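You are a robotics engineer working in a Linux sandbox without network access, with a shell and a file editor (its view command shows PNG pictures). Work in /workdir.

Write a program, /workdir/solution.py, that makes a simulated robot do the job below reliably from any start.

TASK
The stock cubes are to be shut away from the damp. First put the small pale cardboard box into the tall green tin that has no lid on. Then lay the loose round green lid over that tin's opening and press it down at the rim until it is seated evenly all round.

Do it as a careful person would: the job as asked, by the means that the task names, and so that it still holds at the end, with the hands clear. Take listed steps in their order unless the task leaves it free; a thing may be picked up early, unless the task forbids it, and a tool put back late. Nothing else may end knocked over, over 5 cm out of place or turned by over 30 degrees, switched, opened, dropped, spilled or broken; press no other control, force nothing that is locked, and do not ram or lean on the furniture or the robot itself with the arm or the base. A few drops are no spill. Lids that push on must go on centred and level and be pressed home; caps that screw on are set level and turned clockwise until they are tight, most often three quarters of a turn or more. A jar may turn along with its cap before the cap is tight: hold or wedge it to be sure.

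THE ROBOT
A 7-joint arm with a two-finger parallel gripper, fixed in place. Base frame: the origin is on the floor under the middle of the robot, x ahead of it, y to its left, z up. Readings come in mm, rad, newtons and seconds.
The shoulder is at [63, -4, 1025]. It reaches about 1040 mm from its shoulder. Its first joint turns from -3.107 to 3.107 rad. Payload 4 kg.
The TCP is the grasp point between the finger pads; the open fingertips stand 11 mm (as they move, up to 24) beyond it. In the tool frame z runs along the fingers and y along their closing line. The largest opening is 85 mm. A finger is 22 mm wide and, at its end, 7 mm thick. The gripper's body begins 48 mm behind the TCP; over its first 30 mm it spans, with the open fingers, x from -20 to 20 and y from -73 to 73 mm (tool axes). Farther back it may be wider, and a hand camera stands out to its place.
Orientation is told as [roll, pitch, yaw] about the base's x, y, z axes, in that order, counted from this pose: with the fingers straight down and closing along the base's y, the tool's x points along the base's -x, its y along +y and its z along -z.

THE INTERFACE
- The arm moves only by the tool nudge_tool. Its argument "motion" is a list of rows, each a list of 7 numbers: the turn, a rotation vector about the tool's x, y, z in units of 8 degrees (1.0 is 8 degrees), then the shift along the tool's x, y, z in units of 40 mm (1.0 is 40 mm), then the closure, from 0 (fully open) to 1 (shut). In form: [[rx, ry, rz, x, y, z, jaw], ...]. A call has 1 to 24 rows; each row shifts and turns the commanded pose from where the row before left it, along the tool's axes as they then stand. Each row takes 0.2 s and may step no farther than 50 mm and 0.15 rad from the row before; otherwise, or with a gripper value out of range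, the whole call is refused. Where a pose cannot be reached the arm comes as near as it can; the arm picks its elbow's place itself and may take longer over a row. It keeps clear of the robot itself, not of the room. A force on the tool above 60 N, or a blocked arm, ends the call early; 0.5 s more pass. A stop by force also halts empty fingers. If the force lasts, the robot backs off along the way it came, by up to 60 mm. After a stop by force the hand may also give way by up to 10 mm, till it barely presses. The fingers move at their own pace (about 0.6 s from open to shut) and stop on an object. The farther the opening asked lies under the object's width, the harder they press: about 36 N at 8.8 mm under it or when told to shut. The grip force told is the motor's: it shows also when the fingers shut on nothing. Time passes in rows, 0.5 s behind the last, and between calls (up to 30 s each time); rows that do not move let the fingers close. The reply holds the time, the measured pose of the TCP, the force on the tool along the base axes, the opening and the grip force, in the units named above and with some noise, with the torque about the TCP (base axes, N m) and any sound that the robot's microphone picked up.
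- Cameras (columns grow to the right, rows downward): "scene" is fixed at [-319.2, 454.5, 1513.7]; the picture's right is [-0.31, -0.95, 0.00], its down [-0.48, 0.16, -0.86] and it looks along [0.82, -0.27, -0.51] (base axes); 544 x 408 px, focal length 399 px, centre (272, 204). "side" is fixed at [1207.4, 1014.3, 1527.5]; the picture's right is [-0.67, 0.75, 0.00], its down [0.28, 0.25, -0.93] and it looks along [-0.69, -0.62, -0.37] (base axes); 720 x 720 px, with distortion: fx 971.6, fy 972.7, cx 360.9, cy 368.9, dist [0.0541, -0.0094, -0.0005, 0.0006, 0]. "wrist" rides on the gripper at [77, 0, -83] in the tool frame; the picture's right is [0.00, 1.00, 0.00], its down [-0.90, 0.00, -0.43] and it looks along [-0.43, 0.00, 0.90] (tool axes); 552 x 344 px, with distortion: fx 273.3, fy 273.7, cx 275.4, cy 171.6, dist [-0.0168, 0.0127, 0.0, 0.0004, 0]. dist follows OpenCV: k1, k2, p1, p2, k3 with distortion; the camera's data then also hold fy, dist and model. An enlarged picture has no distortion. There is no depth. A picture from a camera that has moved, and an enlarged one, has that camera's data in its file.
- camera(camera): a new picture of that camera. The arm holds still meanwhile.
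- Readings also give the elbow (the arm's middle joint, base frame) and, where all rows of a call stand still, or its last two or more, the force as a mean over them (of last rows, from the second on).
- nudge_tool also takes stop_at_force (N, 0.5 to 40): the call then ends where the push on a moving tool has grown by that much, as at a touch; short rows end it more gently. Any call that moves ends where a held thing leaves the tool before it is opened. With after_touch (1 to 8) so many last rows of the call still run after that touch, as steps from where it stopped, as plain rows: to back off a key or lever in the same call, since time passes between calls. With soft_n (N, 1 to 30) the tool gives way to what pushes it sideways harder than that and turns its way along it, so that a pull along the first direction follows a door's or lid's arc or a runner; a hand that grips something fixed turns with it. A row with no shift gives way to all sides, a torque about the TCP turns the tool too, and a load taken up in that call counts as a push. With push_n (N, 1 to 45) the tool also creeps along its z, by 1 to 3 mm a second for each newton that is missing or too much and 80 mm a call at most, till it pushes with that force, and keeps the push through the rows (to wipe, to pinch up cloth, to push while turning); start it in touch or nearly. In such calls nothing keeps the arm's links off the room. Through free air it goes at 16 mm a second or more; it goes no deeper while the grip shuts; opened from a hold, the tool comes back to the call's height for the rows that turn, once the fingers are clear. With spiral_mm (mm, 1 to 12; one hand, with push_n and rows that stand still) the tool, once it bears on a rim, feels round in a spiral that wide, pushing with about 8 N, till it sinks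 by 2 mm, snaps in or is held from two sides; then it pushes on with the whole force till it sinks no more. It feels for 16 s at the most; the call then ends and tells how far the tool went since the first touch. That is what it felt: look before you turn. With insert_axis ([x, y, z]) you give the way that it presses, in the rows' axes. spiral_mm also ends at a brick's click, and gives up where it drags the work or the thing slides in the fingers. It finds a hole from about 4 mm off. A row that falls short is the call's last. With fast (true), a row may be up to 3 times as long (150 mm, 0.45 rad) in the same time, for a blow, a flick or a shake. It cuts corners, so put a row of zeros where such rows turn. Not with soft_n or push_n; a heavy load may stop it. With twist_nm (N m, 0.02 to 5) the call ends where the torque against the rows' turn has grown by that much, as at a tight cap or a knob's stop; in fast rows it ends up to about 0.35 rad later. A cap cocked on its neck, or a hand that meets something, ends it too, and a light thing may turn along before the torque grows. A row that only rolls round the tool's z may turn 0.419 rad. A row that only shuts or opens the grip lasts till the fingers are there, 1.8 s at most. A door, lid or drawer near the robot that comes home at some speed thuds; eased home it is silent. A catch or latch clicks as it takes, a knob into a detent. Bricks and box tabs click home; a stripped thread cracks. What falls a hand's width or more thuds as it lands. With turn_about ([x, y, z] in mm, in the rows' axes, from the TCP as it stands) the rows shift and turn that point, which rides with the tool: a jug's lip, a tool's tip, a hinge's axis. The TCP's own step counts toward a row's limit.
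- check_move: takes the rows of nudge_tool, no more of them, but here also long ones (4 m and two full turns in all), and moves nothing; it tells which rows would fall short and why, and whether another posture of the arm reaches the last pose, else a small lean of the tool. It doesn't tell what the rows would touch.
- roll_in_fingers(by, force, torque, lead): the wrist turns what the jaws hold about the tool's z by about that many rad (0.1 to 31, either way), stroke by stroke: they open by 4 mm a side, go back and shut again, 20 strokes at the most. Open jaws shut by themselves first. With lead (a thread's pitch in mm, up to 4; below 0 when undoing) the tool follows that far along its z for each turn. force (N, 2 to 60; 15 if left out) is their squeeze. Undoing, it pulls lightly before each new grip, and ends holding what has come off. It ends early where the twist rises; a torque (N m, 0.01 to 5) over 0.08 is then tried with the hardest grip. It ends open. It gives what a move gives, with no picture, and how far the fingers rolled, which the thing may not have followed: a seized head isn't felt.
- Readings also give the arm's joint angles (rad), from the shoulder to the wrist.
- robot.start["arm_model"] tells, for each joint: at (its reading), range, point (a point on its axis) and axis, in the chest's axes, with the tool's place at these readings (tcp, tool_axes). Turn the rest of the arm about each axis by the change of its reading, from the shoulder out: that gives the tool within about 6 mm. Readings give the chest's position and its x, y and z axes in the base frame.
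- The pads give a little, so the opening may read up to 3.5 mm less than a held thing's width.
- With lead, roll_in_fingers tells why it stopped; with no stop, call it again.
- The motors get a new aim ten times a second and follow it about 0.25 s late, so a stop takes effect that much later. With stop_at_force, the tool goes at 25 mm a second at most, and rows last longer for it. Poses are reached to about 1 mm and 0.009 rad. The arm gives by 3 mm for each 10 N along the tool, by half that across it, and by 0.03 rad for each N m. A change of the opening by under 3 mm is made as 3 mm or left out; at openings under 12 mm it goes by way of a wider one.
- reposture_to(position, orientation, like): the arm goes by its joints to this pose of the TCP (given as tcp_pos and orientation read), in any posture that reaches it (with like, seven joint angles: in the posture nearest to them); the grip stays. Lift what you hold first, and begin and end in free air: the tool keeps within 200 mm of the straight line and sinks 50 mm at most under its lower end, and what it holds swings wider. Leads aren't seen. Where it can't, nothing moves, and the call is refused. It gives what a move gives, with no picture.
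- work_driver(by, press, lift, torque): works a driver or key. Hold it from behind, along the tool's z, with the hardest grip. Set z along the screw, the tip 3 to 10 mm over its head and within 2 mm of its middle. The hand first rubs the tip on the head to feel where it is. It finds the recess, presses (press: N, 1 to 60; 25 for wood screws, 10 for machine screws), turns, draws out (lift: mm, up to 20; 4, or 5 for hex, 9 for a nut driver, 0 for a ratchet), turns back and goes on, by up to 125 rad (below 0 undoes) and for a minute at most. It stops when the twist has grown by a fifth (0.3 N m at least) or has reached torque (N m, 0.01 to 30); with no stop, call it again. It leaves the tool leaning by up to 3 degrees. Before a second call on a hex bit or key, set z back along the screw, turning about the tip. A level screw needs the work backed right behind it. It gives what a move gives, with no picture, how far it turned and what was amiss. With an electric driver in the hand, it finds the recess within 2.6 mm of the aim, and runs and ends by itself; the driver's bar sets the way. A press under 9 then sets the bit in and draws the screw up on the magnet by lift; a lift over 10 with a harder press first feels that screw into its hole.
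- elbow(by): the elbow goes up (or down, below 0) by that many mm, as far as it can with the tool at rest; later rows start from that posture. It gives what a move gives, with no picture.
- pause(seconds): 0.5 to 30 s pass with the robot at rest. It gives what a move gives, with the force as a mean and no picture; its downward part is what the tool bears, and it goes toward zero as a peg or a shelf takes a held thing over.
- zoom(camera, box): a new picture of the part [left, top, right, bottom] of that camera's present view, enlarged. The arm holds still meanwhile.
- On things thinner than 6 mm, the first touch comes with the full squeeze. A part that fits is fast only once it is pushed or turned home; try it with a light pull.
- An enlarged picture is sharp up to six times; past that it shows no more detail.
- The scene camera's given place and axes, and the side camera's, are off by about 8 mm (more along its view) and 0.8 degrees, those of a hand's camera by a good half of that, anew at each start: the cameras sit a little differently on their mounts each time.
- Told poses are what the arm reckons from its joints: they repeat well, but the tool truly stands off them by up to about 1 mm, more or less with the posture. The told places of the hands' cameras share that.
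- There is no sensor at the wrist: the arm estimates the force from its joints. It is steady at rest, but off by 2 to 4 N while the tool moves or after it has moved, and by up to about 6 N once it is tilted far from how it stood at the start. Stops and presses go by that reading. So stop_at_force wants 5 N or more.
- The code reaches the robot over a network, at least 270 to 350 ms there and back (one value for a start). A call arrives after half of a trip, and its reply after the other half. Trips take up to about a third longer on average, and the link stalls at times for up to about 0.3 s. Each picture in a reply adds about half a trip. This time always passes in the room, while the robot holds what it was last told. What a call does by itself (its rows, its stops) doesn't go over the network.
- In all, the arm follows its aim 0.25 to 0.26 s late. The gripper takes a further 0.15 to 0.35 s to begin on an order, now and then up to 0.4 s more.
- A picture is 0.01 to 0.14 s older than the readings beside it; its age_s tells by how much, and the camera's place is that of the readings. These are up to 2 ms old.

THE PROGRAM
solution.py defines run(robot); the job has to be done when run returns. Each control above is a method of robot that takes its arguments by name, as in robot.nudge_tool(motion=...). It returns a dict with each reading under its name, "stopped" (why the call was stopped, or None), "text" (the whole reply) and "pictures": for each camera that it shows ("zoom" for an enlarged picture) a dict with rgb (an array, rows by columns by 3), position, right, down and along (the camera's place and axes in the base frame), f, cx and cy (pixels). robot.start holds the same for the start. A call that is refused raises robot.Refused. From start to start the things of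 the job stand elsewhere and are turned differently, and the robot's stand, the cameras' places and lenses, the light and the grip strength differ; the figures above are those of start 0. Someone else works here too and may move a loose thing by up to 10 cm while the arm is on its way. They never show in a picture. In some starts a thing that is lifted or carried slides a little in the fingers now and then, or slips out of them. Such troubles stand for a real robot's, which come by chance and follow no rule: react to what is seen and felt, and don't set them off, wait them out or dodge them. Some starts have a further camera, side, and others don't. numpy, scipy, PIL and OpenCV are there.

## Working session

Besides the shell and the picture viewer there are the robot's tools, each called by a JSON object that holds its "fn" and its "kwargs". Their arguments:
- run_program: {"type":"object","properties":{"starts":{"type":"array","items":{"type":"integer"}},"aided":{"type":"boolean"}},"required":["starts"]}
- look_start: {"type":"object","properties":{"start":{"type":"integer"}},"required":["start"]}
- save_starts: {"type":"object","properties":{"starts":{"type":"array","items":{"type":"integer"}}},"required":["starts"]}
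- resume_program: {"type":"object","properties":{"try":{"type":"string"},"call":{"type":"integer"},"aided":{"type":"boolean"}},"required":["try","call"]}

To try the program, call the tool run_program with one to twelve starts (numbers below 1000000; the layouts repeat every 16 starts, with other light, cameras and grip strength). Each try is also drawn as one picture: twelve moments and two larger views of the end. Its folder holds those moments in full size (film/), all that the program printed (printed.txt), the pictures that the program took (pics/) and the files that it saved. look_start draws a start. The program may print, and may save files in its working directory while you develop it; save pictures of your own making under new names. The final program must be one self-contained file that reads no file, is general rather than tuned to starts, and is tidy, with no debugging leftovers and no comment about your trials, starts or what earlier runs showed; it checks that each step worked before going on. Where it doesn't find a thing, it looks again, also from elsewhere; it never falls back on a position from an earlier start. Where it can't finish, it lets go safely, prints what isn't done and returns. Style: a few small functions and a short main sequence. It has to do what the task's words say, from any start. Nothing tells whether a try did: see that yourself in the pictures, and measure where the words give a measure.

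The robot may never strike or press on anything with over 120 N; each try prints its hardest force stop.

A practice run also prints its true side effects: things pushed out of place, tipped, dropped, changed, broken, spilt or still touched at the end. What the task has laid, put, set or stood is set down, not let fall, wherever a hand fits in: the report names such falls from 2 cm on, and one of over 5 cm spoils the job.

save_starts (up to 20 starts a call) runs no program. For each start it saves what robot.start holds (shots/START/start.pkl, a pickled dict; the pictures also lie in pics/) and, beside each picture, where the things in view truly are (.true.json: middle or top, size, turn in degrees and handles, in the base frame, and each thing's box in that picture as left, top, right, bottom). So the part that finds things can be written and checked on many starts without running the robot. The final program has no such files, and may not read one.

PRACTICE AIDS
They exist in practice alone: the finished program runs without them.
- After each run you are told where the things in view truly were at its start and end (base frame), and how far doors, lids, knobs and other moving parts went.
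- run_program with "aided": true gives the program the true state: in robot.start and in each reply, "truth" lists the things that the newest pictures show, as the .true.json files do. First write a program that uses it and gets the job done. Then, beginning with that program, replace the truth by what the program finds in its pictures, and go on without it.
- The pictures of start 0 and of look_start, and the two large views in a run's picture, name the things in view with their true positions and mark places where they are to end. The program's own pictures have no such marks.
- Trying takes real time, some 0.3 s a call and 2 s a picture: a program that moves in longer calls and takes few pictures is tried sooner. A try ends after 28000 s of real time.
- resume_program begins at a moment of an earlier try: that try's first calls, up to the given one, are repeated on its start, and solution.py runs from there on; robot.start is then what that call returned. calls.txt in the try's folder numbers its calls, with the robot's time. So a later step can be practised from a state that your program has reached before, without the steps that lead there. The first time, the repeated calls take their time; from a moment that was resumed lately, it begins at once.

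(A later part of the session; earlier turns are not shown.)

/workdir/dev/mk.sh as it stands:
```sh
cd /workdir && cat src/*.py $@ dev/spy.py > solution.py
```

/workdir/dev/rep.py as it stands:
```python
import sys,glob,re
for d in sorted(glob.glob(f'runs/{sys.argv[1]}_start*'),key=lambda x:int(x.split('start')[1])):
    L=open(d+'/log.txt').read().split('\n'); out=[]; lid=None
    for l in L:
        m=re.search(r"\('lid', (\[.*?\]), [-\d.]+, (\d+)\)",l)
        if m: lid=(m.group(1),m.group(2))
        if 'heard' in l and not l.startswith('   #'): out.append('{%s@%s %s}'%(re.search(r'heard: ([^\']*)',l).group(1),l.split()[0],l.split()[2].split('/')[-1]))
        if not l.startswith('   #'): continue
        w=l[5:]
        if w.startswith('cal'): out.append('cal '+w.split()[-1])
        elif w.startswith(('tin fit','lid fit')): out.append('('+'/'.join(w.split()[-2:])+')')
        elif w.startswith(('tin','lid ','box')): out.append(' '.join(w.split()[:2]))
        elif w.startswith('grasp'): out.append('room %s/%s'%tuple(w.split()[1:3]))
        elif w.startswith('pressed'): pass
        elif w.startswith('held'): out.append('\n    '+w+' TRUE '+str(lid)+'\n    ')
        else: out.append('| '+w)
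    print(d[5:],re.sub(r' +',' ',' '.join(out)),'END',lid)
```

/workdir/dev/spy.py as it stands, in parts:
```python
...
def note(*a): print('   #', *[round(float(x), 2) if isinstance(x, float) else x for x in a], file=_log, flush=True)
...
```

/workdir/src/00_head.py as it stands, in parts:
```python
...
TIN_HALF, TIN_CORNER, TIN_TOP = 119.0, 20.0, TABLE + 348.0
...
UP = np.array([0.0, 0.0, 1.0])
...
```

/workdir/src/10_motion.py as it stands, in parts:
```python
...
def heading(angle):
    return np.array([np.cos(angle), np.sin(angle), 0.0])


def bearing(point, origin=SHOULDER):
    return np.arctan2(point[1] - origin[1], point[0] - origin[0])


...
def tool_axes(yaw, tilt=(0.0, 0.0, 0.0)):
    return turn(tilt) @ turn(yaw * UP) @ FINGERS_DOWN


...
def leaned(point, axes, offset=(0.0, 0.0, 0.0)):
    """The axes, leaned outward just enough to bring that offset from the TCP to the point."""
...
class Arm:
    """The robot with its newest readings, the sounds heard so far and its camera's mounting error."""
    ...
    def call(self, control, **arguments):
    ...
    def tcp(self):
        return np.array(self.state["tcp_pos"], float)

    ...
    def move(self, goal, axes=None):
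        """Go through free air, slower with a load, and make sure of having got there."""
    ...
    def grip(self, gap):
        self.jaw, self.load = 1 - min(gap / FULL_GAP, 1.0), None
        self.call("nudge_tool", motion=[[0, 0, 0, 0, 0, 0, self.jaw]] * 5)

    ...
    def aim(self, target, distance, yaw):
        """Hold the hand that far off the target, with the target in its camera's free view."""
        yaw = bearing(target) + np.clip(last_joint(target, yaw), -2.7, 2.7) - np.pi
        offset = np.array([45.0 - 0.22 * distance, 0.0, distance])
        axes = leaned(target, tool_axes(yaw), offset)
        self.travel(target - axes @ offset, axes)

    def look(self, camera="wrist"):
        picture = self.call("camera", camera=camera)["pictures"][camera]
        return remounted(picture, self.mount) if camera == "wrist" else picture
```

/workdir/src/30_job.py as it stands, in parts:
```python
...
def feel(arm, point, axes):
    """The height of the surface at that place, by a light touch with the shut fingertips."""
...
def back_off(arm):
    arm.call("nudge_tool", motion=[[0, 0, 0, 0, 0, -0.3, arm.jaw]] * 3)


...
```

```bash
cd /workdir && sed -n '60,140p' runs/032_start16/log.txt | cut -c1-260; cat runs/032_start16/calls.txt | sed -n '65,80p' | cut -c1-200; cat dev/e11.py; cat dev/base.py | head -80
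```

```text
46 persist/lay_lid/take_lid/search/look camera {'camera': 'wrist'}  [('box', [492.0, 323.0, 761.0], -24.0, 1), ('tin', [482.0, 329.0, 895.0], -65.0, 1)]
   # lid 0.34 [289.73 506.36 727.5 ]
   # lid fit [290.05 505.27] 119 120
   # grasp 30.48 0 [256.07 430.64 747.5 ] [ 0. -0.  0.]
47 95.0 persist/lay_lid/take_lid/close_in/travel/move nudge {'motion': 7} [256.0, 430.3, 1167.4] [0.004, 0.002, -0.428] F [1.2, -0.4, 0.1] gap 85.1 0.0 J [1.1, 0.4, -0.2, 1.0, 0.1, 1.8, 1.5]  
48 97.8 persist/lay_lid/take_lid/close_in/travel/move nudge {'motion': 9} [256.1, 430.3, 837.5] [-0.005, 0.002, -0.429] F [-0.2, -2.5, 1.2] gap 85.1 0.1 J [1.0, 0.6, -0.2, 1.7, 0.1, 0.8, 1.5]  
49 persist/lay_lid/take_lid/close_in/look camera {'camera': 'wrist'}  [('box', [492.0, 323.0, 761.0], -24.0, 1), ('tin', [482.0, 329.0, 895.0], -65.0, 1), ('lid', [290.0, 502.0, 724.0], 135.0, 0)]
   # lid 0.33 [290.05 502.27 727.5 ]
   # lid fit [290.13 502.22] 112 112
50 100.9 persist/lay_lid/take_lid/grip nudge {'motion': 5} [256.1, 430.2, 837.5] [-0.004, 0.002, -0.429] F [-0.1, -2.4, 0.8] gap 28.1 0.0 J [1.0, 0.6, -0.2, 1.7, 0.1, 0.8, 1.5]  
51 102.3 persist/lay_lid/take_lid/move nudge {'motion': 2} [256.5, 427.0, 761.5] [-0.002, -0.007, -0.428] F [-0.3, -1.3, 0.5] gap 28.1 0.0 J [1.1, 0.8, -0.1, 1.8, 0.1, 0.6, 1.4]  
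52 106.3 persist/lay_lid/take_lid/touch nudge {'motion': 15, 'stop_at_force': 6} [255.6, 428.2, 744.9] [0.0, -0.007, -0.429] F [1.6, -0.8, 1.0] gap 28.1 0.0 J [1.1, 0.8, -0.1, 1.8, 0.2, 0.6, 1.4] stopped in row 15: the force on the tool changed by as much as w
53 107.4 persist/lay_lid/take_lid/move nudge {'motion': 1} [255.3, 428.2, 747.7] [0.0, 0.002, -0.427] F [0.0, -0.2, 0.6] gap 28.1 0.0 J [1.1, 0.8, -0.1, 1.8, 0.2, 0.6, 1.4]  
54 109.8 persist/lay_lid/take_lid/take/grip nudge {'motion': 5} [255.2, 428.2, 747.9] [0.002, 0.002, -0.427] F [0.1, -0.6, 0.2] gap 7.2 24.3 J [1.1, 0.8, -0.1, 1.8, 0.2, 0.6, 1.4]  
55 111.1 persist/lay_lid/take_lid/move nudge {'motion': 2} [255.9, 427.9, 772.9] [-0.002, 0.002, -0.429] F [-0.4, -0.3, 0.1] gap 7.2 24.1 J [1.1, 0.7, -0.1, 1.8, 0.1, 0.6, 1.4]  
56 115.2 persist/lay_lid/take_lid/move nudge {'motion': 16} [236.9, 442.9, 1168.2] [-0.003, 0.002, -0.428] F [0.5, -0.8, -0.1] gap 7.2 23.7 J [1.1, 0.4, -0.2, 0.9, 0.1, 1.8, 1.5]  
57 persist/lay_lid/look camera {'camera': 'wrist'}  [('box', [492.0, 323.0, 761.0], -24.0, 1), ('tin', [482.0, 329.0, 895.0], -65.0, 1), ('lid', [264.0, 517.0, 1132.0], 141.0, 9)]
   # held [ 8.   0.1 -3.9] [-2.3  2.5] 46 61 [ 264.2  516.8 1133.6] [-0.06 -0.13 -0.99]
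58 119.7 persist/lay_lid/find_tin/aim/travel/move nudge {'motion': 12} [487.6, 311.0, 1192.0] [0.051, 0.005, -0.913] F [0.5, -1.0, 0.6] gap 7.2 24.1 J [0.6, 0.6, -0.0, 0.6, 0.0, 1.9, 1.6]  
59 persist/lay_lid/find_tin/look camera {'camera': 'wrist'}  [('box', [492.0, 323.0, 761.0], -24.0, 1), ('tin', [482.0, 329.0, 895.0], -65.0, 1), ('lid', [546.0, 365.0, 1160.0], 113.0, 6)]
   # tin 0.11 [ 475.84  328.82 1068.  ]
   # tin fit [480.56 330.  ] 72 73
60 122.3 persist/lay_lid/move nudge {'motion': 4} [418.5, 274.3, 1130.9] [0.145, -0.004, -0.904] F [2.4, -0.4, 0.7] gap 7.2 23.7 J [0.6, 0.2, -0.1, 1.3, 0.0, 1.4, 1.6]  
61 persist/lay_lid/look camera {'camera': 'wrist'}  [('box', [492.0, 323.0, 761.0], -24.0, 1), ('tin', [482.0, 329.0, 895.0], -65.0, 1), ('lid', [479.0, 330.0, 1106.0], 113.0, 1)]
62 123.9 persist/lay_lid/move nudge {'motion': 1} [419.5, 274.1, 1109.4] [0.134, -0.007, -0.904] F [1.0, -0.2, -0.8] gap 7.2 24.2 J [0.6, 0.2, -0.1, 1.4, 0.0, 1.4, 1.6]  
63 persist/lay_lid/look camera {'camera': 'wrist'}  [('box', [492.0, 323.0, 761.0], -24.0, 1), ('tin', [482.0, 329.0, 895.0], -65.0, 1), ('lid', [480.0, 330.0, 1083.0], 113.0, 1)]
64 128.1 persist/lay_lid/touch nudge {'motion': 14, 'stop_at_force': 6} [418.9, 274.8, 1093.7] [0.134, -0.004, -0.904] F [0.5, -1.0, 1.2] gap 7.2 24.1 J [0.6, 0.2, -0.1, 1.4, 0.0, 1.3, 1.6] stopped in row 14: the force on the tool changed by as much as was ask
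   # laid True [-0.13  0.35  2.53]
65 persist/lay_lid/look camera {'camera': 'wrist'}  [('box', [492.0, 323.0, 761.0], -24.0, 1), ('tin', [482.0, 329.0, 895.0], -65.0, 1), ('lid', [479.0, 331.0, 1074.0], 113.0, 3)]
66 131.0 persist/lay_lid/release/grip nudge {'motion': 5} [418.8, 275.2, 1094.1] [0.134, -0.004, -0.904] F [1.4, -0.5, 3.4] gap 18.7 0.0 J [0.6, 0.2, -0.1, 1.4, 0.0, 1.3, 1.6]  
67 132.2 persist/lay_lid/move nudge {'motion': 1} [418.6, 275.4, 1123.4] [0.134, -0.004, -0.904] F [1.3, -0.4, 0.8] gap 19.3 0.0 J [0.6, 0.2, -0.1, 1.4, 0.0, 1.4, 1.6]  
68 134.8 persist/lay_lid/grip nudge {'motion': 5} [418.6, 275.1, 1123.2] [0.134, -0.004, -0.904] F [1.0, -0.5, 1.7] gap 85.1 0.1 J [0.6, 0.2, -0.1, 1.4, 0.0, 1.4, 1.6]  
69 136.1 persist/lay_lid/aim/travel/rise/move nudge {'motion': 2} [418.8, 274.9, 1168.4] [0.136, -0.004, -0.904] F [0.6, -0.9, 1.0] gap 85.1 0.0 J [0.6, 0.2, -0.1, 1.2, 0.0, 1.6, 1.6]  
70 137.7 persist/lay_lid/aim/travel/move nudge {'motion': 3} [491.3, 312.4, 1177.8] [0.02, 0.005, -0.901] F [-0.4, 0.1, -0.1] gap 85.1 0.0 J [0.6, 0.6, -0.1, 0.6, 0.0, 1.9, 1.6]  
71 persist/lay_lid/look camera {'camera': 'wrist'}  [('box', [492.0, 323.0, 761.0], -24.0, 1), ('tin', [482.0, 329.0, 895.0], -65.0, 1), ('lid', [480.0, 331.0, 1071.0], 113.0, 2)]
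72 141.0 press_lid/grip nudge {'motion': 5} [491.3, 312.6, 1177.5] [0.014, 0.0, -0.9] F [-0.5, -1.3, 0.4] gap 0.0 18.8 J [0.6, 0.6, -0.1, 0.6, 0.0, 1.9, 1.6]  
73 142.6 press_lid/feel/move nudge {'motion': 4} [506.8, 436.5, 1108.0] [0.16, -0.001, -0.908] F [0.9, -1.1, 0.6] gap 0.0 19.2 J [0.8, 0.7, -0.1, 0.7, 0.1, 1.6, 1.4]  
74 146.4 press_lid/feel/touch nudge {'motion': 19, 'stop_at_force': 6} [506.6, 435.2, 1094.6] [0.169, 0.002, -0.908] F [0.9, -1.6, 0.8] gap 0.0 19.8 J [0.7, 0.7, -0.1, 0.8, 0.1, 1.5, 1.4] stopped in row 15: the force on the tool changed by as much as was ask 
75 147.6 press_lid/move nudge {'motion': 1} [507.1, 435.5, 1112.3] [0.162, -0.002, -0.908] F [0.2, 0.0, 0.1] gap 0.0 19.3 J [0.8, 0.7, -0.1, 0.7, 0.1, 1.6, 1.4]  
76 149.4 press_lid/feel/move nudge {'motion': 4} [369.3, 356.8, 1107.1] [0.164, 0.003, -0.907] F [0.2, -0.8, 1.4] gap 0.0 19.9 J [0.8, 0.3, -0.1, 1.4, 0.1, 1.4, 1.3]  
77 153.2 press_lid/feel/touch nudge {'motion': 19, 'stop_at_force': 6} [368.8, 357.2, 1093.0] [0.16, 0.003, -0.907] F [-0.3, -1.2, 2.8] gap 0.0 19.6 J [0.8, 0.3, -0.1, 1.4, 0.1, 1.3, 1.3] stopped in row 14: the force on the tool changed by as much as was ask 
78 154.4 press_lid/move nudge {'motion': 1} [368.8, 357.3, 1110.9] [0.162, 0.005, -0.908] F [1.2, -1.2, 0.1] gap 0.0 19.3 J [0.8, 0.3, -0.1, 1.4, 0.1, 1.4, 1.3]  
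79 156.0 press_lid/feel/move nudge {'motion': 4} [449.4, 219.4, 1108.0] [0.161, 0.004, -0.906] F [0.5, -0.9, -0.1] gap 0.0 19.6 J [0.4, 0.2, -0.1, 1.4, -0.0, 1.3, 1.7]  
80 159.6 press_lid/feel/touch nudge {'motion': 19, 'stop_at_force': 6} [449.4, 218.9, 1092.8] [0.161, 0.002, -0.906] F [1.4, 1.3, 1.4] gap 0.0 19.7 J [0.4, 0.2, -0.1, 1.5, -0.0, 1.3, 1.7] stopped in row 13: the force on the tool changed by as much as was ask 
81 160.7 press_lid/move nudge {'motion': 1} [449.3, 219.7, 1110.5] [0.161, 0.002, -0.906] F [0.7, -0.5, 0.7] gap 0.0 19.3 J [0.4, 0.2, -0.1, 1.4, -0.0, 1.3, 1.7]  
82 162.4 press_lid/feel/move nudge {'motion': 4} [585.3, 299.2, 1107.7] [0.155, -0.003, -0.906] F [-0.3, -1.8, 1.0] gap 0.0 19.0 J [0.5, 0.6, -0.1, 0.8, 0.0, 1.6, 1.7]  
83 166.2 press_lid/feel/touch nudge {'motion': 19, 'stop_at_force': 6} [586.3, 298.9, 1094.0] [0.159, -0.004, -0.906] F [1.5, -0.8, 2.6] gap 0.0 19.4 J [0.5, 0.6, -0.1, 0.8, 0.0, 1.5, 1.7] stopped in row 14: the force on the tool changed by as much as was ask 
84 167.4 press_lid/move nudge {'motion': 1} [585.4, 299.0, 1111.5] [0.157, -0.004, -0.906] F [1.3, -0.8, -0.1] gap 0.0 19.3 J [0.5, 0.6, -0.1, 0.8, 0.0, 1.6, 1.7]  
   # felt 112 [2.9 1.3 1.1 2.3]
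85 169.1 press_lid/feel/move nudge {'motion': 4} [492.6, 385.8, 1107.6] [0.159, -0.007, -0.908] F [0.9, -0.4, 0.5] gap 0.0 18.9 J [0.7, 0.5, -0.1, 0.9, 0.1, 1.5, 1.5]  
86 172.6 press_lid/feel/touch nudge {'motion': 19, 'stop_at_force': 6} [493.5, 385.4, 1094.3] [0.159, -0.003, -0.906] F [-0.3, -1.0, 2.0] gap 0.0 19.9 J [0.7, 0.5, -0.1, 1.0, 0.1, 1.5, 1.5] stopped in row 13: the force on the tool changed by as much as was ask
87 173.7 press_lid/move nudge {'motion': 1} [493.3, 385.3, 1111.0] [0.157, -0.003, -0.906] F [1.4, -0.3, 0.3] gap 0.0 19.9 J [0.7, 0.6, -0.1, 0.9, 0.1, 1.5, 1.5]  
88 175.2 press_lid/feel/move nudge {'motion': 3} [419.4, 343.2, 1107.4] [0.168, 0.0, -0.899] F [1.1, -0.5, 0.6] gap 0.0 19.4 J [0.7, 0.3, -0.1, 1.3, 0.1, 1.4, 1.4]  
89 179.0 press_lid/feel/touch nudge {'motion': 19, 'stop_at_force': 6} [419.3, 343.3, 1093.2] [0.164, 0.0, -0.899] F [1.3, -0.8, 2.4] gap 0.0 18.6 J [0.7, 0.3, -0.1, 1.3, 0.1, 1.3, 1.4] stopped in row 14: the force on the tool changed by as much as was ask 
90 180.0 press_lid/move nudge {'motion': 1} [419.8, 342.9, 1110.6] [0.164, 0.0, -0.899] F [0.6, -0.6, 0.6] gap 0.0 19.6 J [0.7, 0.3, -0.1, 1.3, 0.1, 1.4, 1.4]  
91 181.5 press_lid/feel/move nudge {'motion': 3} [462.0, 269.4, 1107.6] [0.164, 0.001, -0.906] F [0.5, -0.5, 0.5] gap 0.0 19.1 J [0.5, 0.3, -0.1, 1.3, 0.0, 1.4, 1.6]  
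92 185.4 press_lid/feel/touch nudge {'motion': 19, 'stop_at_force': 6} [462.5, 270.1, 1090.1] [0.164, 0.0, -0.906] F [1.9, -1.4, 2.3] gap 0.0 19.4 J [0.5, 0.3, -0.1, 1.4, 0.0, 1.3, 1.6] stopped in row 15: the force on the tool changed by as much as was ask 
93 186.5 press_lid/move nudge {'motion': 1} [462.1, 269.9, 1107.7] [0.164, 0.0, -0.906] F [0.4, -0.9, 0.3] gap 0.0 20.1 J [0.5, 0.3, -0.1, 1.3, 0.0, 1.4, 1.6]  
94 188.0 press_lid/feel/move nudge {'motion': 3} [535.8, 312.4, 1107.0] [0.152, 0.004, -0.906] F [-0.1, -0.3, 1.2] gap 0.0 19.1 J [0.5, 0.5, -0.1, 1.0, 0.0, 1.5, 1.6]  
95 192.1 press_lid/feel/touch nudge {'motion': 19, 'stop_at_force': 6} [536.3, 312.1, 1091.7] [0.159, 0.003, -0.906] F [0.0, -0.8, 2.9] gap 0.0 19.7 J [0.5, 0.5, -0.1, 1.0, 0.0, 1.4, 1.6] stopped in row 16: the force on the tool changed by as much as was ask 
96 193.2 press_lid/move nudge {'motion': 1} [535.8, 313.3, 1108.4] [0.157, 0.003, -0.908] F [-0.9, 0.1, -0.5] gap 0.0 20.0 J [0.5, 0.5, -0.1, 1.0, 0.0, 1.5, 1.6]  
   # felt 60 [ 2.6  1.5 -1.6  0. ]
97 194.7 press_lid/feel/move nudge {'motion': 3} [496.1, 387.7, 1108.1] [0.0, -0.002, -0.909] F [0.8, -0.4, 1.2] gap 0.0 19.2 J [0.7, 0.7, -0.1, 0.6, 0.1, 1.8, 1.5]  
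98 198.6 press_lid/feel/touch nudge {'motion': 19, 'stop_at_force': 6} [496.5, 387.9, 1094.0] [0.007, 0.002, -0.909] F [-1.2, -1.9, 2.3] gap 0.0 13.7 J [0.7, 0.7, -0.1, 0.7, 0.1, 1.8, 1.5] stopped in row 15: the force on the tool changed by as much as was ask 
99 201.1 press_lid nudge {'motion': 8, 'push_n': 20} [495.6, 387.9, 1093.5] [0.016, -0.002, -0.909] F [-1.0, -0.8, 20.8] gap 0.0 14.6 J [0.7, 0.7, -0.1, 0.7, 0.1, 1.7, 1.5]  
100 203.5 press_lid nudge {'motion': 8, 'push_n': 30} [495.2, 387.9, 1093.4] [0.023, -0.002, -0.909] F [-2.0, -1.7, 30.0] gap 0.0 14.0 J [0.7, 0.7, -0.1, 0.7, 0.1, 1.7, 1.5]  
101 206.0 press_lid nudge {'motion': 8, 'push_n': 42} [495.6, 387.5, 1093.3] [0.035, 0.0, -0.91] F [-2.8, -2.5, 42.4] gap 0.0 13.9 J [0.7, 0.7, -0.1, 0.7, 0.1, 1.7, 1.5]  
102 207.5 press_lid/back_off nudge {'motion': 3} [496.2, 387.9, 1098.1] [-0.002, -0.002, -0.909] F [1.0, -0.5, 1.2] gap 0.0 19.5 J [0.7, 0.7, -0.1, 0.6, 0.1, 1.8, 1.5]  
   # pressed heard: thud
103 209.1 press_lid/feel/move nudge {'motion': 3} [422.2, 345.7, 1108.1] [0.003, 0.0, -0.901] F [0.4, -0.8, 1.2] gap 0.0 19.5 J [0.7, 0.5, -0.1, 1.1, 0.1, 1.6, 1.4]  
104 212.9 press_lid/feel/touch nudge {'motion': 19, 'stop_at_force': 6} [421.5, 346.4, 1093.2] [0.005, 0.003, -0.901] F [1.4, -1.8, 1.3] gap 0.0 14.4 J [0.7, 0.5, -0.1, 1.1, 0.1, 1.6, 1.4] stopped in row 15: the force on the tool changed by as much as was ask 
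105 215.5 press_lid nudge {'motion': 8, 'push_n': 20} [421.1, 346.8, 1092.3] [0.014, 0.005, -0.899] F [-2.2, -1.0, 19.3] gap 0.0 13.7 J [0.7, 0.5, -0.1, 1.1, 0.1, 1.6, 1.4]  
106 218.1 press_lid nudge {'motion': 8, 'push_n': 30} [421.1, 346.7, 1092.2] [0.021, 0.007, -0.899] F [-3.6, -2.8, 30.0] gap 0.0 14.3 J [0.7, 0.4, -0.1, 1.1, 0.1, 1.5, 1.4]  
107 220.6 press_lid nudge {'motion': 8, 'push_n': 42} [421.0, 346.7, 1092.1] [0.03, 0.007, -0.899] F [-4.1, -3.7, 40.6] gap 0.0 14.2 J [0.7, 0.4, -0.1, 1.1, 0.1, 1.5, 1.4]  
108 222.1 press_lid/back_off nudge {'motion': 3} [422.1, 345.7, 1101.6] [0.002, 0.004, -0.899] F [0.4, -1.7, 0.8] gap 0.0 19.5 J [0.7, 0.5, -0.2, 1.1, 0.1, 1.6, 1.4]  
   # pressed heard: thud
109 223.5 press_lid/feel/move nudge {'motion': 3} [464.6, 271.3, 1108.6] [0.0, 0.005, -0.904] F [-0.5, -1.3, 1.0] gap 0.0 19.8 J [0.5, 0.4, -0.1, 1.1, 0.1, 1.6, 1.6]  
110 227.9 press_lid/feel/touch nudge {'motion': 20, 'stop_at_force': 6} [464.8, 271.1, 1090.2] [0.004, 0.003, -0.904] F [0.3, -0.3, 2.5] gap 0.0 19.8 J [0.5, 0.4, -0.1, 1.2, 0.1, 1.5, 1.6] stopped in row 17: the force on the tool changed by as much as was ask 
111 230.4 press_lid nudge {'motion': 8, 'push_n': 20} [465.4, 271.0, 1089.5] [0.009, 0.004, -0.904] F [0.5, -3.2, 19.7] gap 0.0 14.2 J [0.5, 0.4, -0.1, 1.2, 0.1, 1.5, 1.6]  
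112 233.0 press_lid nudge {'motion': 8, 'push_n': 30} [464.9, 271.1, 1089.2] [0.016, 0.005, -0.904] F [-1.0, -3.3, 29.9] gap 0.0 14.3 J [0.5, 0.4, -0.1, 1.2, 0.1, 1.5, 1.6]  
113 235.5 press_lid nudge {'motion': 8, 'push_n': 42} [465.8, 270.5, 1089.0] [0.024, 0.007, -0.904] F [-2.5, -5.9, 41.3] gap 0.0 14.7 J [0.5, 0.4, -0.1, 1.2, 0.1, 1.5, 1.6]  
65 128.5 s camera
66 131.0 s nudge_tool
67 132.2 s nudge_tool
68 134.8 s nudge_tool
69 136.1 s nudge_tool
70 137.7 s nudge_tool
71 138.1 s camera
72 141.0 s nudge_tool
73 142.6 s nudge_tool
74 146.4 s nudge_tool
75 147.6 s nudge_tool
76 149.4 s nudge_tool
77 153.2 s nudge_tool
78 154.4 s nudge_tool
79 156.0 s nudge_tool
80 159.6 s nudge_tool
class Spy:
    def __init__(s, r): s.r = r; s.start = r.start; s.snapped = False
    def __getattr__(s, n):
        def f(**k):
            l = getattr(s.r, n)(**k)
            if heard(l): print('   ', n, list(k), heard(l)); s.snapped = True
            return l
        return f
def run(robot):
    robot = Spy(robot)
    a = Arm(robot); a.jaw = 1.0
    tin = np.array([462, 310.5]); az = azim(tin)
    a.grip(GAP)
    for ang, r, fs, n in PLAN:
        t = az + np.radians(ang); g = tin + r * np.array([np.cos(t), np.sin(t)])
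        yaw = az + (np.radians(ang) + np.radians(225)) % np.pi - np.radians(225)
        z = 1098
        travel(a, [*g, z + 12], yaw); must(a, [*g, z + 12]); R = rot(yaw)
        a.go([*g, z], R)
        l = a.send(a.rows(a.p - [0, 0, 20], a.R, 2), stop_at_force=6)
        out = [f'{ang} {r} touch {l["tcp_pos"][2]}']
        for f in fs:
            l = a.send([[0, 0, 0, 0, 0, 0, a.jaw]] * n, push_n=f)
            out.append(f'{l["force"][2]}N:{l["tcp_pos"][2]}{heard(l) or ""}{l["stopped"] or ""}')
        a.send([[0, 0, 0, 0, 0, -0.3, a.jaw]] * 4); a.go([*g, z + 12], R)
        print(*out)
import numpy as np, cv2, pickle
from scipy.spatial.transform import Rotation as Rot
DOWN = np.diag([-1.0, 1.0, -1.0])
def rot(yaw, pitch=0, roll=0):
    return Rot.from_euler('xyz', [roll, pitch, yaw]).as_matrix() @ DOWN
class Arm:
    def __init__(s, robot):
        s.r = robot; s.last = robot.start; s.jaw = 0.0; s.n = 0
    @property
    def p(s): return np.array(s.last['tcp_pos'], float)
    @property
    def R(s): return Rot.from_euler('xyz', s.last['orientation']).as_matrix() @ DOWN
    def rows(s, p, R, step=40, turn=0.13, p0=None, R0=None):
        p0 = s.p if p0 is None else p0; R0 = s.R if R0 is None else R0
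        w = Rot.from_matrix(R0.T @ R).as_rotvec(); d = np.array(p, float) - p0
        n = max(1, int(np.ceil(max(np.linalg.norm(d) / step, np.linalg.norm(w) / turn))))
        out = []
        for i in range(n):
            Ri = R0 @ Rot.from_rotvec(w * i / n).as_matrix()
            out.append([*np.degrees(w / n) / 8, *(Ri.T @ d / n / 40), s.jaw])
        return [[float(x) for x in r] for r in out]
    def send(s, rows, **kw):
        for i in range(0, len(rows), 24):
            s.last = s.r.nudge_tool(motion=rows[i:i + 24], **kw)
            if s.last['stopped']: break
        return s.last
    def go(s, p, R=None, step=40, turn=0.13, **kw):
        R = s.R if R is None else R
        s.send(s.rows(p, R, step, turn), **kw)
        l = s.last
        print('go', np.round(p, 1), '->', l['tcp_pos'], l['orientation'], 'F', l['force'], 'T', l['torque'], 'gap', l['finger_gap'], l['grip_force'], l['stopped'], 'J', l['joint angles'], 't', l['time'])
        return l
    def grip(s, gap, n=4):
        s.jaw = float(np.clip(1 - gap / 85, 0, 1))
        l = s.send([[0, 0, 0, 0, 0, 0, s.jaw]] * n)
        print('grip', gap, l['finger_gap'], l['grip_force'], l['tcp_pos'], 'F', l['force'])
        return l
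    def keep(s, name, pic):
        pic = dict(pic); pic['tcp'] = s.p; pic['R'] = s.R
        pickle.dump(pic, open(f'{name}.pkl', 'wb'))
        cv2.imwrite(f'{name}.png', pic['rgb'][:, :, ::-1])
        return pic
    def snap(s, name, cam='wrist'):
        r = s.r.camera(camera=cam)
        if 'tcp_pos' in r: s.last = r
        return s.keep(name, r['pictures'][cam])
    def zoom(s, name, cam, P, half):
        c = s.r.start['pictures'][cam]
        u = project(c, P)[0]; h = half * c['f'] / ((np.array(P) - c['position']) @ c['along'])
        H, W = c['rgb'].shape[:2]
        box = [int(max(0, u[0] - h)), int(max(0, u[1] - h)), int(min(W, u[0] + h)), int(min(H, u[1] + h))]
        r = s.r.zoom(camera=cam, box=box)
        return s.keep(name, r['pictures']['zoom'])
def project(c, P):
    d = np.atleast_2d(np.array(P, float)) - c['position']
    z = d @ c['along']; x = d @ c['right'] / z; y = d @ c['down'] / z
    k1, k2, p1, p2, k3 = c.get('dist', np.zeros(5))
    r2 = x * x + y * y; k = 1 + k1 * r2 + k2 * r2 ** 2 + k3 * r2 ** 3
    xd = x * k + 2 * p1 * x * y + p2 * (r2 + 2 * x * x); yd = y * k + p1 * (r2 + 2 * y * y) + 2 * p2 * x * y
    return np.c_[c['cx'] + c['f'] * xd, c['cy'] + c.get('fy', c['f']) * yd]
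def ray(c, uv):
    uv = np.atleast_2d(np.array(uv, float))
    K = np.array([[c['f'], 0, c['cx']], [0, c.get('fy', c['f']), c['cy']], [0, 0, 1]])
    n = cv2.undistortPoints(uv[:, None], K, np.array(c.get('dist', np.zeros(5)), float))[:, 0]
    return n[:, :1] * c['right'] + n[:, 1:] * c['down'] + c['along']
def onz(c, uv, z):
    r = ray(c, uv); return c['position'] + r * ((z - c['position'][2]) / r[:, 2:])
def truth(robot, name):
    return [t for t in robot.start['truth'] if name in t['name']][0]
def azim(p): return np.arctan2(p[1], p[0] - 60)
def travel(a, p, yaw, lean=0.0, step=45):
    """yaw taken in the range that joint 7 allows; lean = outward lean"""
    p = np.array(p, float)
    def full(p, yaw, lean):
        az = azim(p)
        return Rot.from_rotvec(lean * np.array([np.sin(az), -np.cos(az), 0])).as_matrix() @ rot(yaw)
    yaw = azim(p) + (yaw - azim(p)) % (2 * np.pi) - 2 * np.pi
    y0 = a.last['orientation'][2]; guess = azim(a.p) + a.last['joint angles'][6] - np.pi
    y0 += 2 * np.pi * np.round((guess - y0) / (2 * np.pi))
    az = azim(a.p); l0 = np.arcsin(a.R[:2, 2] @ [np.cos(az), np.sin(az)])
```

```bash
cd /workdir && cat > dev/e12.py <<'EOF'
def run(robot):
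    arm = Arm(robot); arm.jaw = 1.0
    top = np.array([480.6, 330, TIN_TOP]) if arm.tcp[0] > 430 else np.array([364.3, 371.7, TIN_TOP])
    axes = leaned(top + 40 * UP, tool_axes(bearing(top) - np.pi / 2))
    note(feel(arm, top, axes) - TIN_TOP)
    r = arm.call("nudge_tool", motion=[[0, 0, 0, 0, 0, 0, 1.0]] * 4, push_n=20, spiral_mm=5)
    print(r['text'])
    back_off(arm)
    for radius in (60,):
        hs = []
        for k in range(4):
            hs.append(feel(arm, top + radius * heading(bearing(top) + k * np.pi / 2), axes) - TIN_TOP)
            arm.move(arm.tcp + 18 * UP)
        print(radius, np.round(hs, 1), arm.sounds)
    arm.grip(85); arm.aim(top, 110, bearing(top) - np.pi / 2); arm.look()
EOF
sh dev/mk.sh dev/e12.py
```

```text
(no output)
```

{"fn": "resume_program", "kwargs": {"try": "runs/032_start16", "call": 72, "aided": true}}

```text
start 16: the program ran to its end; ended at 198 s after 20 calls; force stops 0; side effects: none; picture: runs/033_start16/film.png
truly, at the start (base frame, mm): stock cube box middle [550.0, 127.0, 756.0], turned -119.0 degrees; stained cracker tin middle [482.0, 329.0, 895.0], turned -65.0 degrees
truly, at the end (base frame, mm): stock cube box middle [492.0, 324.0, 761.0], turned -24.0 degrees; stained cracker tin middle [483.0, 329.0, 895.0], turned -65.0 degrees; stained tin lid middle [481.0, 328.0, 1070.0], turned 113.0 degrees
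time: 163.8
tcp_pos: [483.3, 335.0, 1090.3]
orientation: [0.003, 0.019, -0.901]
force: [-3.3, -1.3, 8.7]
mean force: [0.35, -1.94, 9.16]
torque: [-0.04, 0.35, 0.2]
finger_gap: 0.0
grip_force: 13.9
joint angles: [0.6, 0.571, -0.119, 0.939, 0.044, 1.63, 1.545]
elbow: [250.0, 123.0, 1379.1]
joints allow a turn about the tool's z of: [5.061, -1.745]
the tool went since the first touch: [3.0, 4.9, -1.8]
chest position: [-0.1, -0.0, 1024.8]
chest axes: [[1.0, 0.0, 0.0003], [0.0, 1.0, 0.0001], [-0.0003, -0.0001, 1.0]]
60 [-0.9 -1.6 -2.  -1.5] heard: snap
```

{"fn": "resume_program", "kwargs": {"try": "runs/032_start23", "call": 76, "aided": true}}

```text
start 23: the program ran to its end; ended at 201 s after 22 calls; force stops 0; side effects: none; picture: runs/034_start23/film.png
truly, at the start (base frame, mm): stock cube box middle [683.0, 219.0, 756.0], turned -29.0 degrees; stained cracker tin middle [364.0, 371.0, 894.0], turned -146.0 degrees
truly, at the end (base frame, mm): stock cube box middle [359.0, 372.0, 760.0], turned -19.0 degrees; stained cracker tin middle [364.0, 371.0, 894.0], turned -146.0 degrees; stained tin lid middle [364.0, 371.0, 1068.0], turned 126.0 degrees
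truly, parts that move: dial turns from 0 (shut) to 355 (open) degrees: 0 at the start, 0 to 0 on the way, 0 at the end
time: 166.1
tcp_pos: [371.0, 367.5, 1089.0]
orientation: [0.005, 0.003, -0.683]
force: [0.0, 6.6, 9.5]
mean force: [1.19, 1.53, 8.93]
torque: [-0.17, -0.08, 0.06]
finger_gap: 0.0
grip_force: 33.9
joint angles: [0.607, 0.442, -0.433, 1.196, 0.178, 1.536, 1.45]
elbow: [209.1, 96.0, 1406.0]
joints allow a turn about the tool's z of: [4.887, -2.269]
the tool went since the first touch: [6.5, -4.4, -1.4]
chest position: [-0.2, 0.1, 1024.8]
chest axes: [[1.0, 0.0, 0.0001], [0.0, 1.0, 0.0], [-0.0001, 0.0, 1.0]]
60 [-3.  -2.9 -2.9 -2.8] heard: snap
```

```bash
cd /workdir && python dev/rep.py 032; python dev/rep.py 031; cut -c1-250 runs/033_start16/log.txt | head -12; cut -c1-250 runs/034_start23/log.txt | head -12
```

```text
032_start16 tin 0.51 (111/120) tin 0.43 (112/120) cal 0.92 tin 0.33 (112/120) box 1.2 room 27.48/0 box 1.29 room 34.2/0 box 1.43 tin 0.3 (99/106) {thud@38 grip} lid 0.34 (119/120) room 30.48/0 lid 0.33 (112/112) 
 held [ 8. 0.1 -3.9] [-2.3 2.5] 46 61 [ 264.2 516.8 1133.6] [-0.06 -0.13 -0.99] TRUE ('[264.0, 517.0, 1132.0]', '9')
 tin 0.11 (72/73) | laid True [-0.13 0.35 2.53] | felt 112 [2.9 1.3 1.1 2.3] | felt 60 [ 2.6 1.5 -1.6 0. ] | felt 60 [ 2.6 1.4 -1.7 -0.7] | felt 82 [5.7 4.5 4.3 5.2] END ('[481.0, 328.0, 1070.0]', '1')
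032_start17 tin 0.37 (105/106) cal 0.96 tin 0.28 (92/100) box 1.14 room 32.57/0 box 0.91 tin 0.23 (88/94) {thud@35 grip} lid 0.34 (119/120) room 126.65/0 lid 0.33 (112/112) 
 held [12.1 0. -1. ] [ 1.1 -1. ] 51 59 [ 201. 588.9 1130.7] [-0.06 -0.21 -0.98] TRUE ('[200.0, 586.0, 1129.0]', '12')
 tin 0.07 tin 0.13 (61/61) | laid True [-0.08 -0.37 6.01] | felt 112 [-0.7 -0.3 -0.5 -0.8] | felt 60 [-3.3 -3.4 -3.6 -3.8] {snap@103 back_off} | felt 60 [-5.6 -5.3 -5.5 -5.7] | felt 82 [1.8 2.3 2.3 2.2] END ('[459.0, 307.0, 1066.0]', '0')
032_start18 tin 0.24 (84/86) tin 0.32 (119/120) cal 0.94 tin 0.28 (98/108) box 0.94 room 33.19/0 box 0.82 room 35.72/0 box 0.86 room 39.49/0 box 0.87 room 35.72/0 box 0.91 | TROUBLE it is no longer where it was seen box 0.9 room 33.19/0 box 0.82 tin 0.28 (90/102) {thud@53 grip} lid 0.31 (62/120) room 35.34/0 lid 0.38 (115/115) 
 held [ 9.8 -1.1 -3.2] [0.3 0. ] 46 59 [ 231.4 553.5 1134.3] [-0.04 -0.17 -0.99] TRUE ('[230.0, 552.0, 1133.0]', '10')
 tin 0.11 (74/74) | laid True [0.55 0.69 4.55] | felt 112 [ 0.3 0.2 0.2 -0. ] {snap@102 move} | felt 60 [-2.9 -3. -3. -2.9] | felt 60 [-2.8 -3. -2.6 -2.8] | felt 82 [4.8 4.7 4.9 4.9] END ('[453.0, 382.0, 1068.0]', '0')
032_start23 tin 0.31 (54/113) cal 0.89 tin 0.31 (109/120) box 1.21 room 109.08/0 box 1.01 room 102.08/0 box 1.11 tin 0.27 (93/106) {thud@38 grip} lid 0.29 (100/120) room 37.27/2.0 lid 0.33 (114/114) 
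 held [11.3 0.7 6.3] [-0.9 0.7] 58 69 [ 210.4 586.2 1129.7] [-0.13 -0.15 -0.98] TRUE ('[208.0, 585.0, 1128.0]', '12')
 tin 0.15 (71/76) | laid True [-0.07 -0.17 4.23] | felt 112 [ 0. 0.1 0.1 -0.2] | felt 60 [-1.8 -0.1 -2.3 -3.2] {snap@130 back_off} | felt 60 [-4.9 -4.9 -4.9 -4.8] | felt 82 [2.7 2.7 2.6 2.8] END ('[364.0, 372.0, 1066.0]', '0')
032_start25 tin 0.24 (41/90) tin 0.33 (42/112) cal 0.91 tin 0.28 (103/114) box 1.1 room 52.84/0 box 1.19 {thud@26 move} | TROUBLE the load slipped out of the fingers box 0.94 | TROUBLE a place is out of reach box 0.95 | TROUBLE a place is out of reach box 0.88 | TROUBLE a place is out of reach END None
032_start26 tin 0.31 (119/120) tin 0.31 (120/120) cal 0.95 tin 0.25 (112/120) box 1.06 room 34.2/0 box 0.95 room 46.36/0 box 1.05 tin 0.25 (98/106) {thud@37 grip} lid 0.33 (117/120) room 95.3/0 lid 0.34 (113/114) 
 held [ 7.1 -0.2 -1.9] [-0.2 -0.2] 49 56 [ 197.1 520.6 1137.1] [-0.03 -0.12 -0.99] TRUE ('[197.0, 519.0, 1135.0]', '8')
 tin 0.07 tin 0.05 tin 0.11 (75/76) | laid True [ 0.73 -0.23 4.81] | felt 112 [-0.6 -0.3 -0.4 -0.3] {snap@92 move} | felt 60 [-3.2 -3.1 -3.1 -3.4] | felt 60 [-3.1 -3.1 -3.2 -3.3] | felt 82 [4.4 4.5 4.5 4.3] END ('[432.0, 277.0, 1068.0]', '0')
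032_start27 tin 0.32 (53/115) tin 0.33 (49/114) cal 0.9 tin 0.26 (101/110) box 1.27 room 104.96/0 box 1.16 tin 0.26 (94/107) {thud@36 grip} lid 0.36 (120/120) room 137.98/0 lid 0.34 (114/114) 
 held [ 6. -0.3 -2.8] [-1.5 1.2] 39 45 [ 301.9 550.8 1136.6] [-0.05 -0.1 -0.99] TRUE ('[300.0, 551.0, 1135.0]', '6')
 tin 0.09 (73/77) | laid True [-0.23 -0.73 3.21] | felt 112 [3.3 1.7 1.5 2.9] | felt 60 [-0.1 -1.1 -1.1 -0.4] {snap@102 move} | felt 60 [-2.1 -2.9 -2.9 -2.4] | felt 82 [5.7 4.9 4.8 5.6] END ('[594.0, 292.0, 1068.0]', '1')
032_start30 tin 0.33 (99/102) cal 0.95 tin 0.26 (86/96) box 1.19 room 39.09/0 box 1.02 tin 0.2 (90/94) {thud@35 grip} lid 0.32 (68/120) room 63.82/0 lid 0.34 (113/113) | TROUBLE the load slipped out of the fingers lid 0.32 (63/120) room 69.34/0 lid 0.35 (112/113) 
 held [11.4 -0.7 -0.8] [ 0.1 -1.1] 44 50 [ 194.1 579.3 1130.6] [-0.05 -0.2 -0.98] TRUE ('[194.0, 578.0, 1128.0]', '12')
 tin 0.09 (65/67) | laid True [ 0.18 -0.06 6.46] | felt 112 [0.1 0.2 0.2 0. ] {snap@106 move} | felt 60 [-2.8 -2.9 -2.8 -2.7] | felt 60 [-2.7 -2.9 -2.5 -2.6] | felt 82 [5. 4.9 4.8 4.8] END ('[418.0, 346.0, 1068.0]', '0')
031_start28 tin 0.38 (111/120) cal 0.94 tin 0.34 (111/120) box 1.34 room 34.53/0 box 1.22 | TROUBLE the load slipped out of the fingers box 1.26 room 35.64/0 box 1.3 tin 0.27 (91/106) {thud@46 grip} lid 0.32 (106/120) room 72.95/0 lid 0.35 (114/114) 
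 held [10.9 -0.5 -4.9] [-1.1 -0.3] 46 58 [ 229. 553.6 1131.9] [-0.06 -0.19 -0.98] TRUE ('[229.0, 552.0, 1130.0]', '12')
 tin 0.11 (73/73) | laid True [ 0.88 -0.43 4.66] | felt 112 [-0.4 -0.4 -0.2 -0.3] {snap@100 move} | felt 60 [-3.1 -3.3 -3.3 -3.5] | felt 60 [-3.2 -3.1 -3.1 -3.2] | felt 82 [4.2 4.4 4.5 4.3] END ('[461.0, 311.0, 1068.0]', '0')
1 142.4 feel/move nudge {'motion': 2} [480.5, 329.6, 1108.4] [0.004, -0.003, -0.909] F [1.0, -1.4, 1.3] gap 0.0 19.2 J [0.6, 0.6, -0.1, 0.9, 0.0, 1.7, 1.5]  
2 146.3 feel/touch nudge {'motion': 19, 'stop_at_force': 6} [480.2, 329.9, 1092.5] [0.004, -0.002, -0.909] F [0.1, -1.6, 1.5] gap 0.0 13.9 J [0.6, 0.6, -0.1, 1.0, 0.1, 1.6, 1.5] stopped in row 15: the force on the tool changed by as much as was ask 
   # 0.5
3 163.8  nudge {'motion': 4, 'push_n': 20, 'spiral_mm': 5} [483.3, 335.0, 1090.3] [0.003, 0.019, -0.901] F [-3.3, -1.3, 8.7] gap 0.0 13.9 J [0.6, 0.6, -0.1, 0.9, 0.0, 1.6, 1.5]  
4 165.2 back_off nudge {'motion': 3} [485.3, 333.2, 1121.5] [0.002, 0.019, -0.902] F [0.4, -1.5, 1.2] gap 0.0 19.2 J [0.6, 0.6, -0.1, 0.8, 0.0, 1.7, 1.5]  ['heard: snap']
5 166.5 feel/move nudge {'motion': 2} [527.9, 366.8, 1107.8] [-0.003, -0.002, -0.904] F [0.6, -1.9, 0.8] gap 0.0 19.6 J [0.6, 0.8, -0.1, 0.5, 0.1, 1.9, 1.6]  
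6 170.4 feel/touch nudge {'motion': 19, 'stop_at_force': 6} [528.3, 367.0, 1091.1] [-0.002, -0.002, -0.902] F [0.4, -0.8, 2.8] gap 0.0 14.4 J [0.6, 0.8, -0.1, 0.6, 0.1, 1.8, 1.5] stopped in row 15: the force on the tool changed by as much as was ask 
7 171.7 move nudge {'motion': 1} [528.1, 367.1, 1108.8] [0.0, -0.002, -0.902] F [1.6, -1.4, 1.8] gap 0.0 19.6 J [0.6, 0.8, -0.1, 0.5, 0.1, 1.9, 1.6]  
8 173.1 feel/move nudge {'motion': 3} [443.0, 377.4, 1108.5] [0.0, -0.002, -0.911] F [0.9, -0.1, -0.4] gap 0.0 19.2 J [0.7, 0.6, -0.1, 0.9, 0.1, 1.7, 1.4]  
9 177.3 feel/touch nudge {'motion': 20, 'stop_at_force': 6} [443.9, 378.1, 1090.4] [-0.002, 0.0, -0.911] F [-0.1, -1.1, 2.7] gap 0.0 14.0 J [0.7, 0.6, -0.1, 0.9, 0.1, 1.6, 1.4] stopped in row 16: the force on the tool changed by as much as was ask 
10 178.4 move nudge {'motion': 1} [443.8, 377.9, 1108.0] [-0.002, 0.0, -0.909] F [0.7, -1.5, 0.2] gap 0.0 18.7 J [0.7, 0.6, -0.1, 0.9, 0.1, 1.7, 1.4]  
11 180.1 feel/move nudge {'motion': 3} [433.1, 292.6, 1108.2] [0.0, 0.002, -0.909] F [0.0, -0.1, 0.7] gap 0.0 19.1 J [0.6, 0.4, -0.1, 1.2, 0.1, 1.6, 1.5]  
1 143.6 feel/move nudge {'motion': 2} [363.8, 371.8, 1107.8] [0.0, -0.005, -0.686] F [1.6, 0.5, 1.2] gap 0.0 35.7 J [0.6, 0.4, -0.4, 1.1, 0.2, 1.6, 1.4]  
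2 144.8 feel/move elbow {'by': 100} [364.3, 371.7, 1107.8] [0.002, -0.004, -0.686] F [1.9, 0.4, 0.9] gap 0.0 35.5 J [0.6, 0.4, -0.4, 1.1, 0.2, 1.6, 1.4]  ['out of reach, approached as far as the arm can: row 1']
3 148.6 feel/touch nudge {'motion': 19, 'stop_at_force': 6} [364.4, 372.1, 1090.6] [-0.007, 0.0, -0.686] F [2.3, 1.5, 2.7] gap 0.0 34.0 J [0.6, 0.4, -0.4, 1.2, 0.2, 1.6, 1.4] stopped in row 15: the force on the tool changed by as much as was ask 
   # -1.4
4 166.1  nudge {'motion': 4, 'push_n': 20, 'spiral_mm': 5} [371.0, 367.5, 1089.0] [0.005, 0.003, -0.683] F [0.0, 6.6, 9.5] gap 0.0 33.9 J [0.6, 0.4, -0.4, 1.2, 0.2, 1.5, 1.4]  
5 167.6 back_off nudge {'motion': 3} [370.6, 364.4, 1120.2] [-0.007, 0.0, -0.683] F [1.7, 1.2, -0.1] gap 0.0 35.3 J [0.6, 0.4, -0.4, 1.1, 0.2, 1.6, 1.5]  ['heard: snap']
6 169.0 feel/move nudge {'motion': 2} [402.3, 418.6, 1107.7] [-0.002, -0.003, -0.689] F [0.7, -0.5, 0.5] gap 0.0 35.5 J [0.7, 0.6, -0.4, 0.9, 0.2, 1.7, 1.4]  
7 170.6 feel/move elbow {'by': 100} [402.6, 418.4, 1108.6] [0.002, -0.003, -0.689] F [0.3, -0.1, 1.3] gap 0.0 35.5 J [0.8, 0.6, -0.1, 0.9, 0.1, 1.7, 1.5]  ['out of reach, approached as far as the arm can: row 1']
8 175.0 feel/touch nudge {'motion': 20, 'stop_at_force': 6} [402.8, 418.6, 1089.0] [0.0, -0.003, -0.689] F [1.8, 0.2, 3.6] gap 0.0 34.0 J [0.8, 0.6, -0.2, 0.9, 0.1, 1.6, 1.5] stopped in row 17: the force on the tool changed by as much as was ask 
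9 176.1 move nudge {'motion': 1} [402.7, 418.7, 1106.7] [0.002, -0.003, -0.689] F [1.1, -0.2, 0.4] gap 0.0 35.4 J [0.8, 0.6, -0.2, 0.9, 0.1, 1.7, 1.5]  
10 177.5 feel/move nudge {'motion': 3} [317.5, 409.1, 1108.3] [0.0, -0.004, -0.688] F [3.7, 0.5, 0.8] gap 0.0 35.6 J [0.9, 0.4, -0.2, 1.1, 0.1, 1.6, 1.4]  
11 181.6 feel/touch nudge {'motion': 19, 'stop_at_force': 6} [317.9, 408.8, 1089.1] [-0.002, -0.002, -0.69] F [1.6, -0.6, 2.5] gap 0.0 34.3 J [0.9, 0.4, -0.2, 1.2, 0.1, 1.5, 1.4] stopped in row 16: the force on the tool changed by as much as was ask 
```

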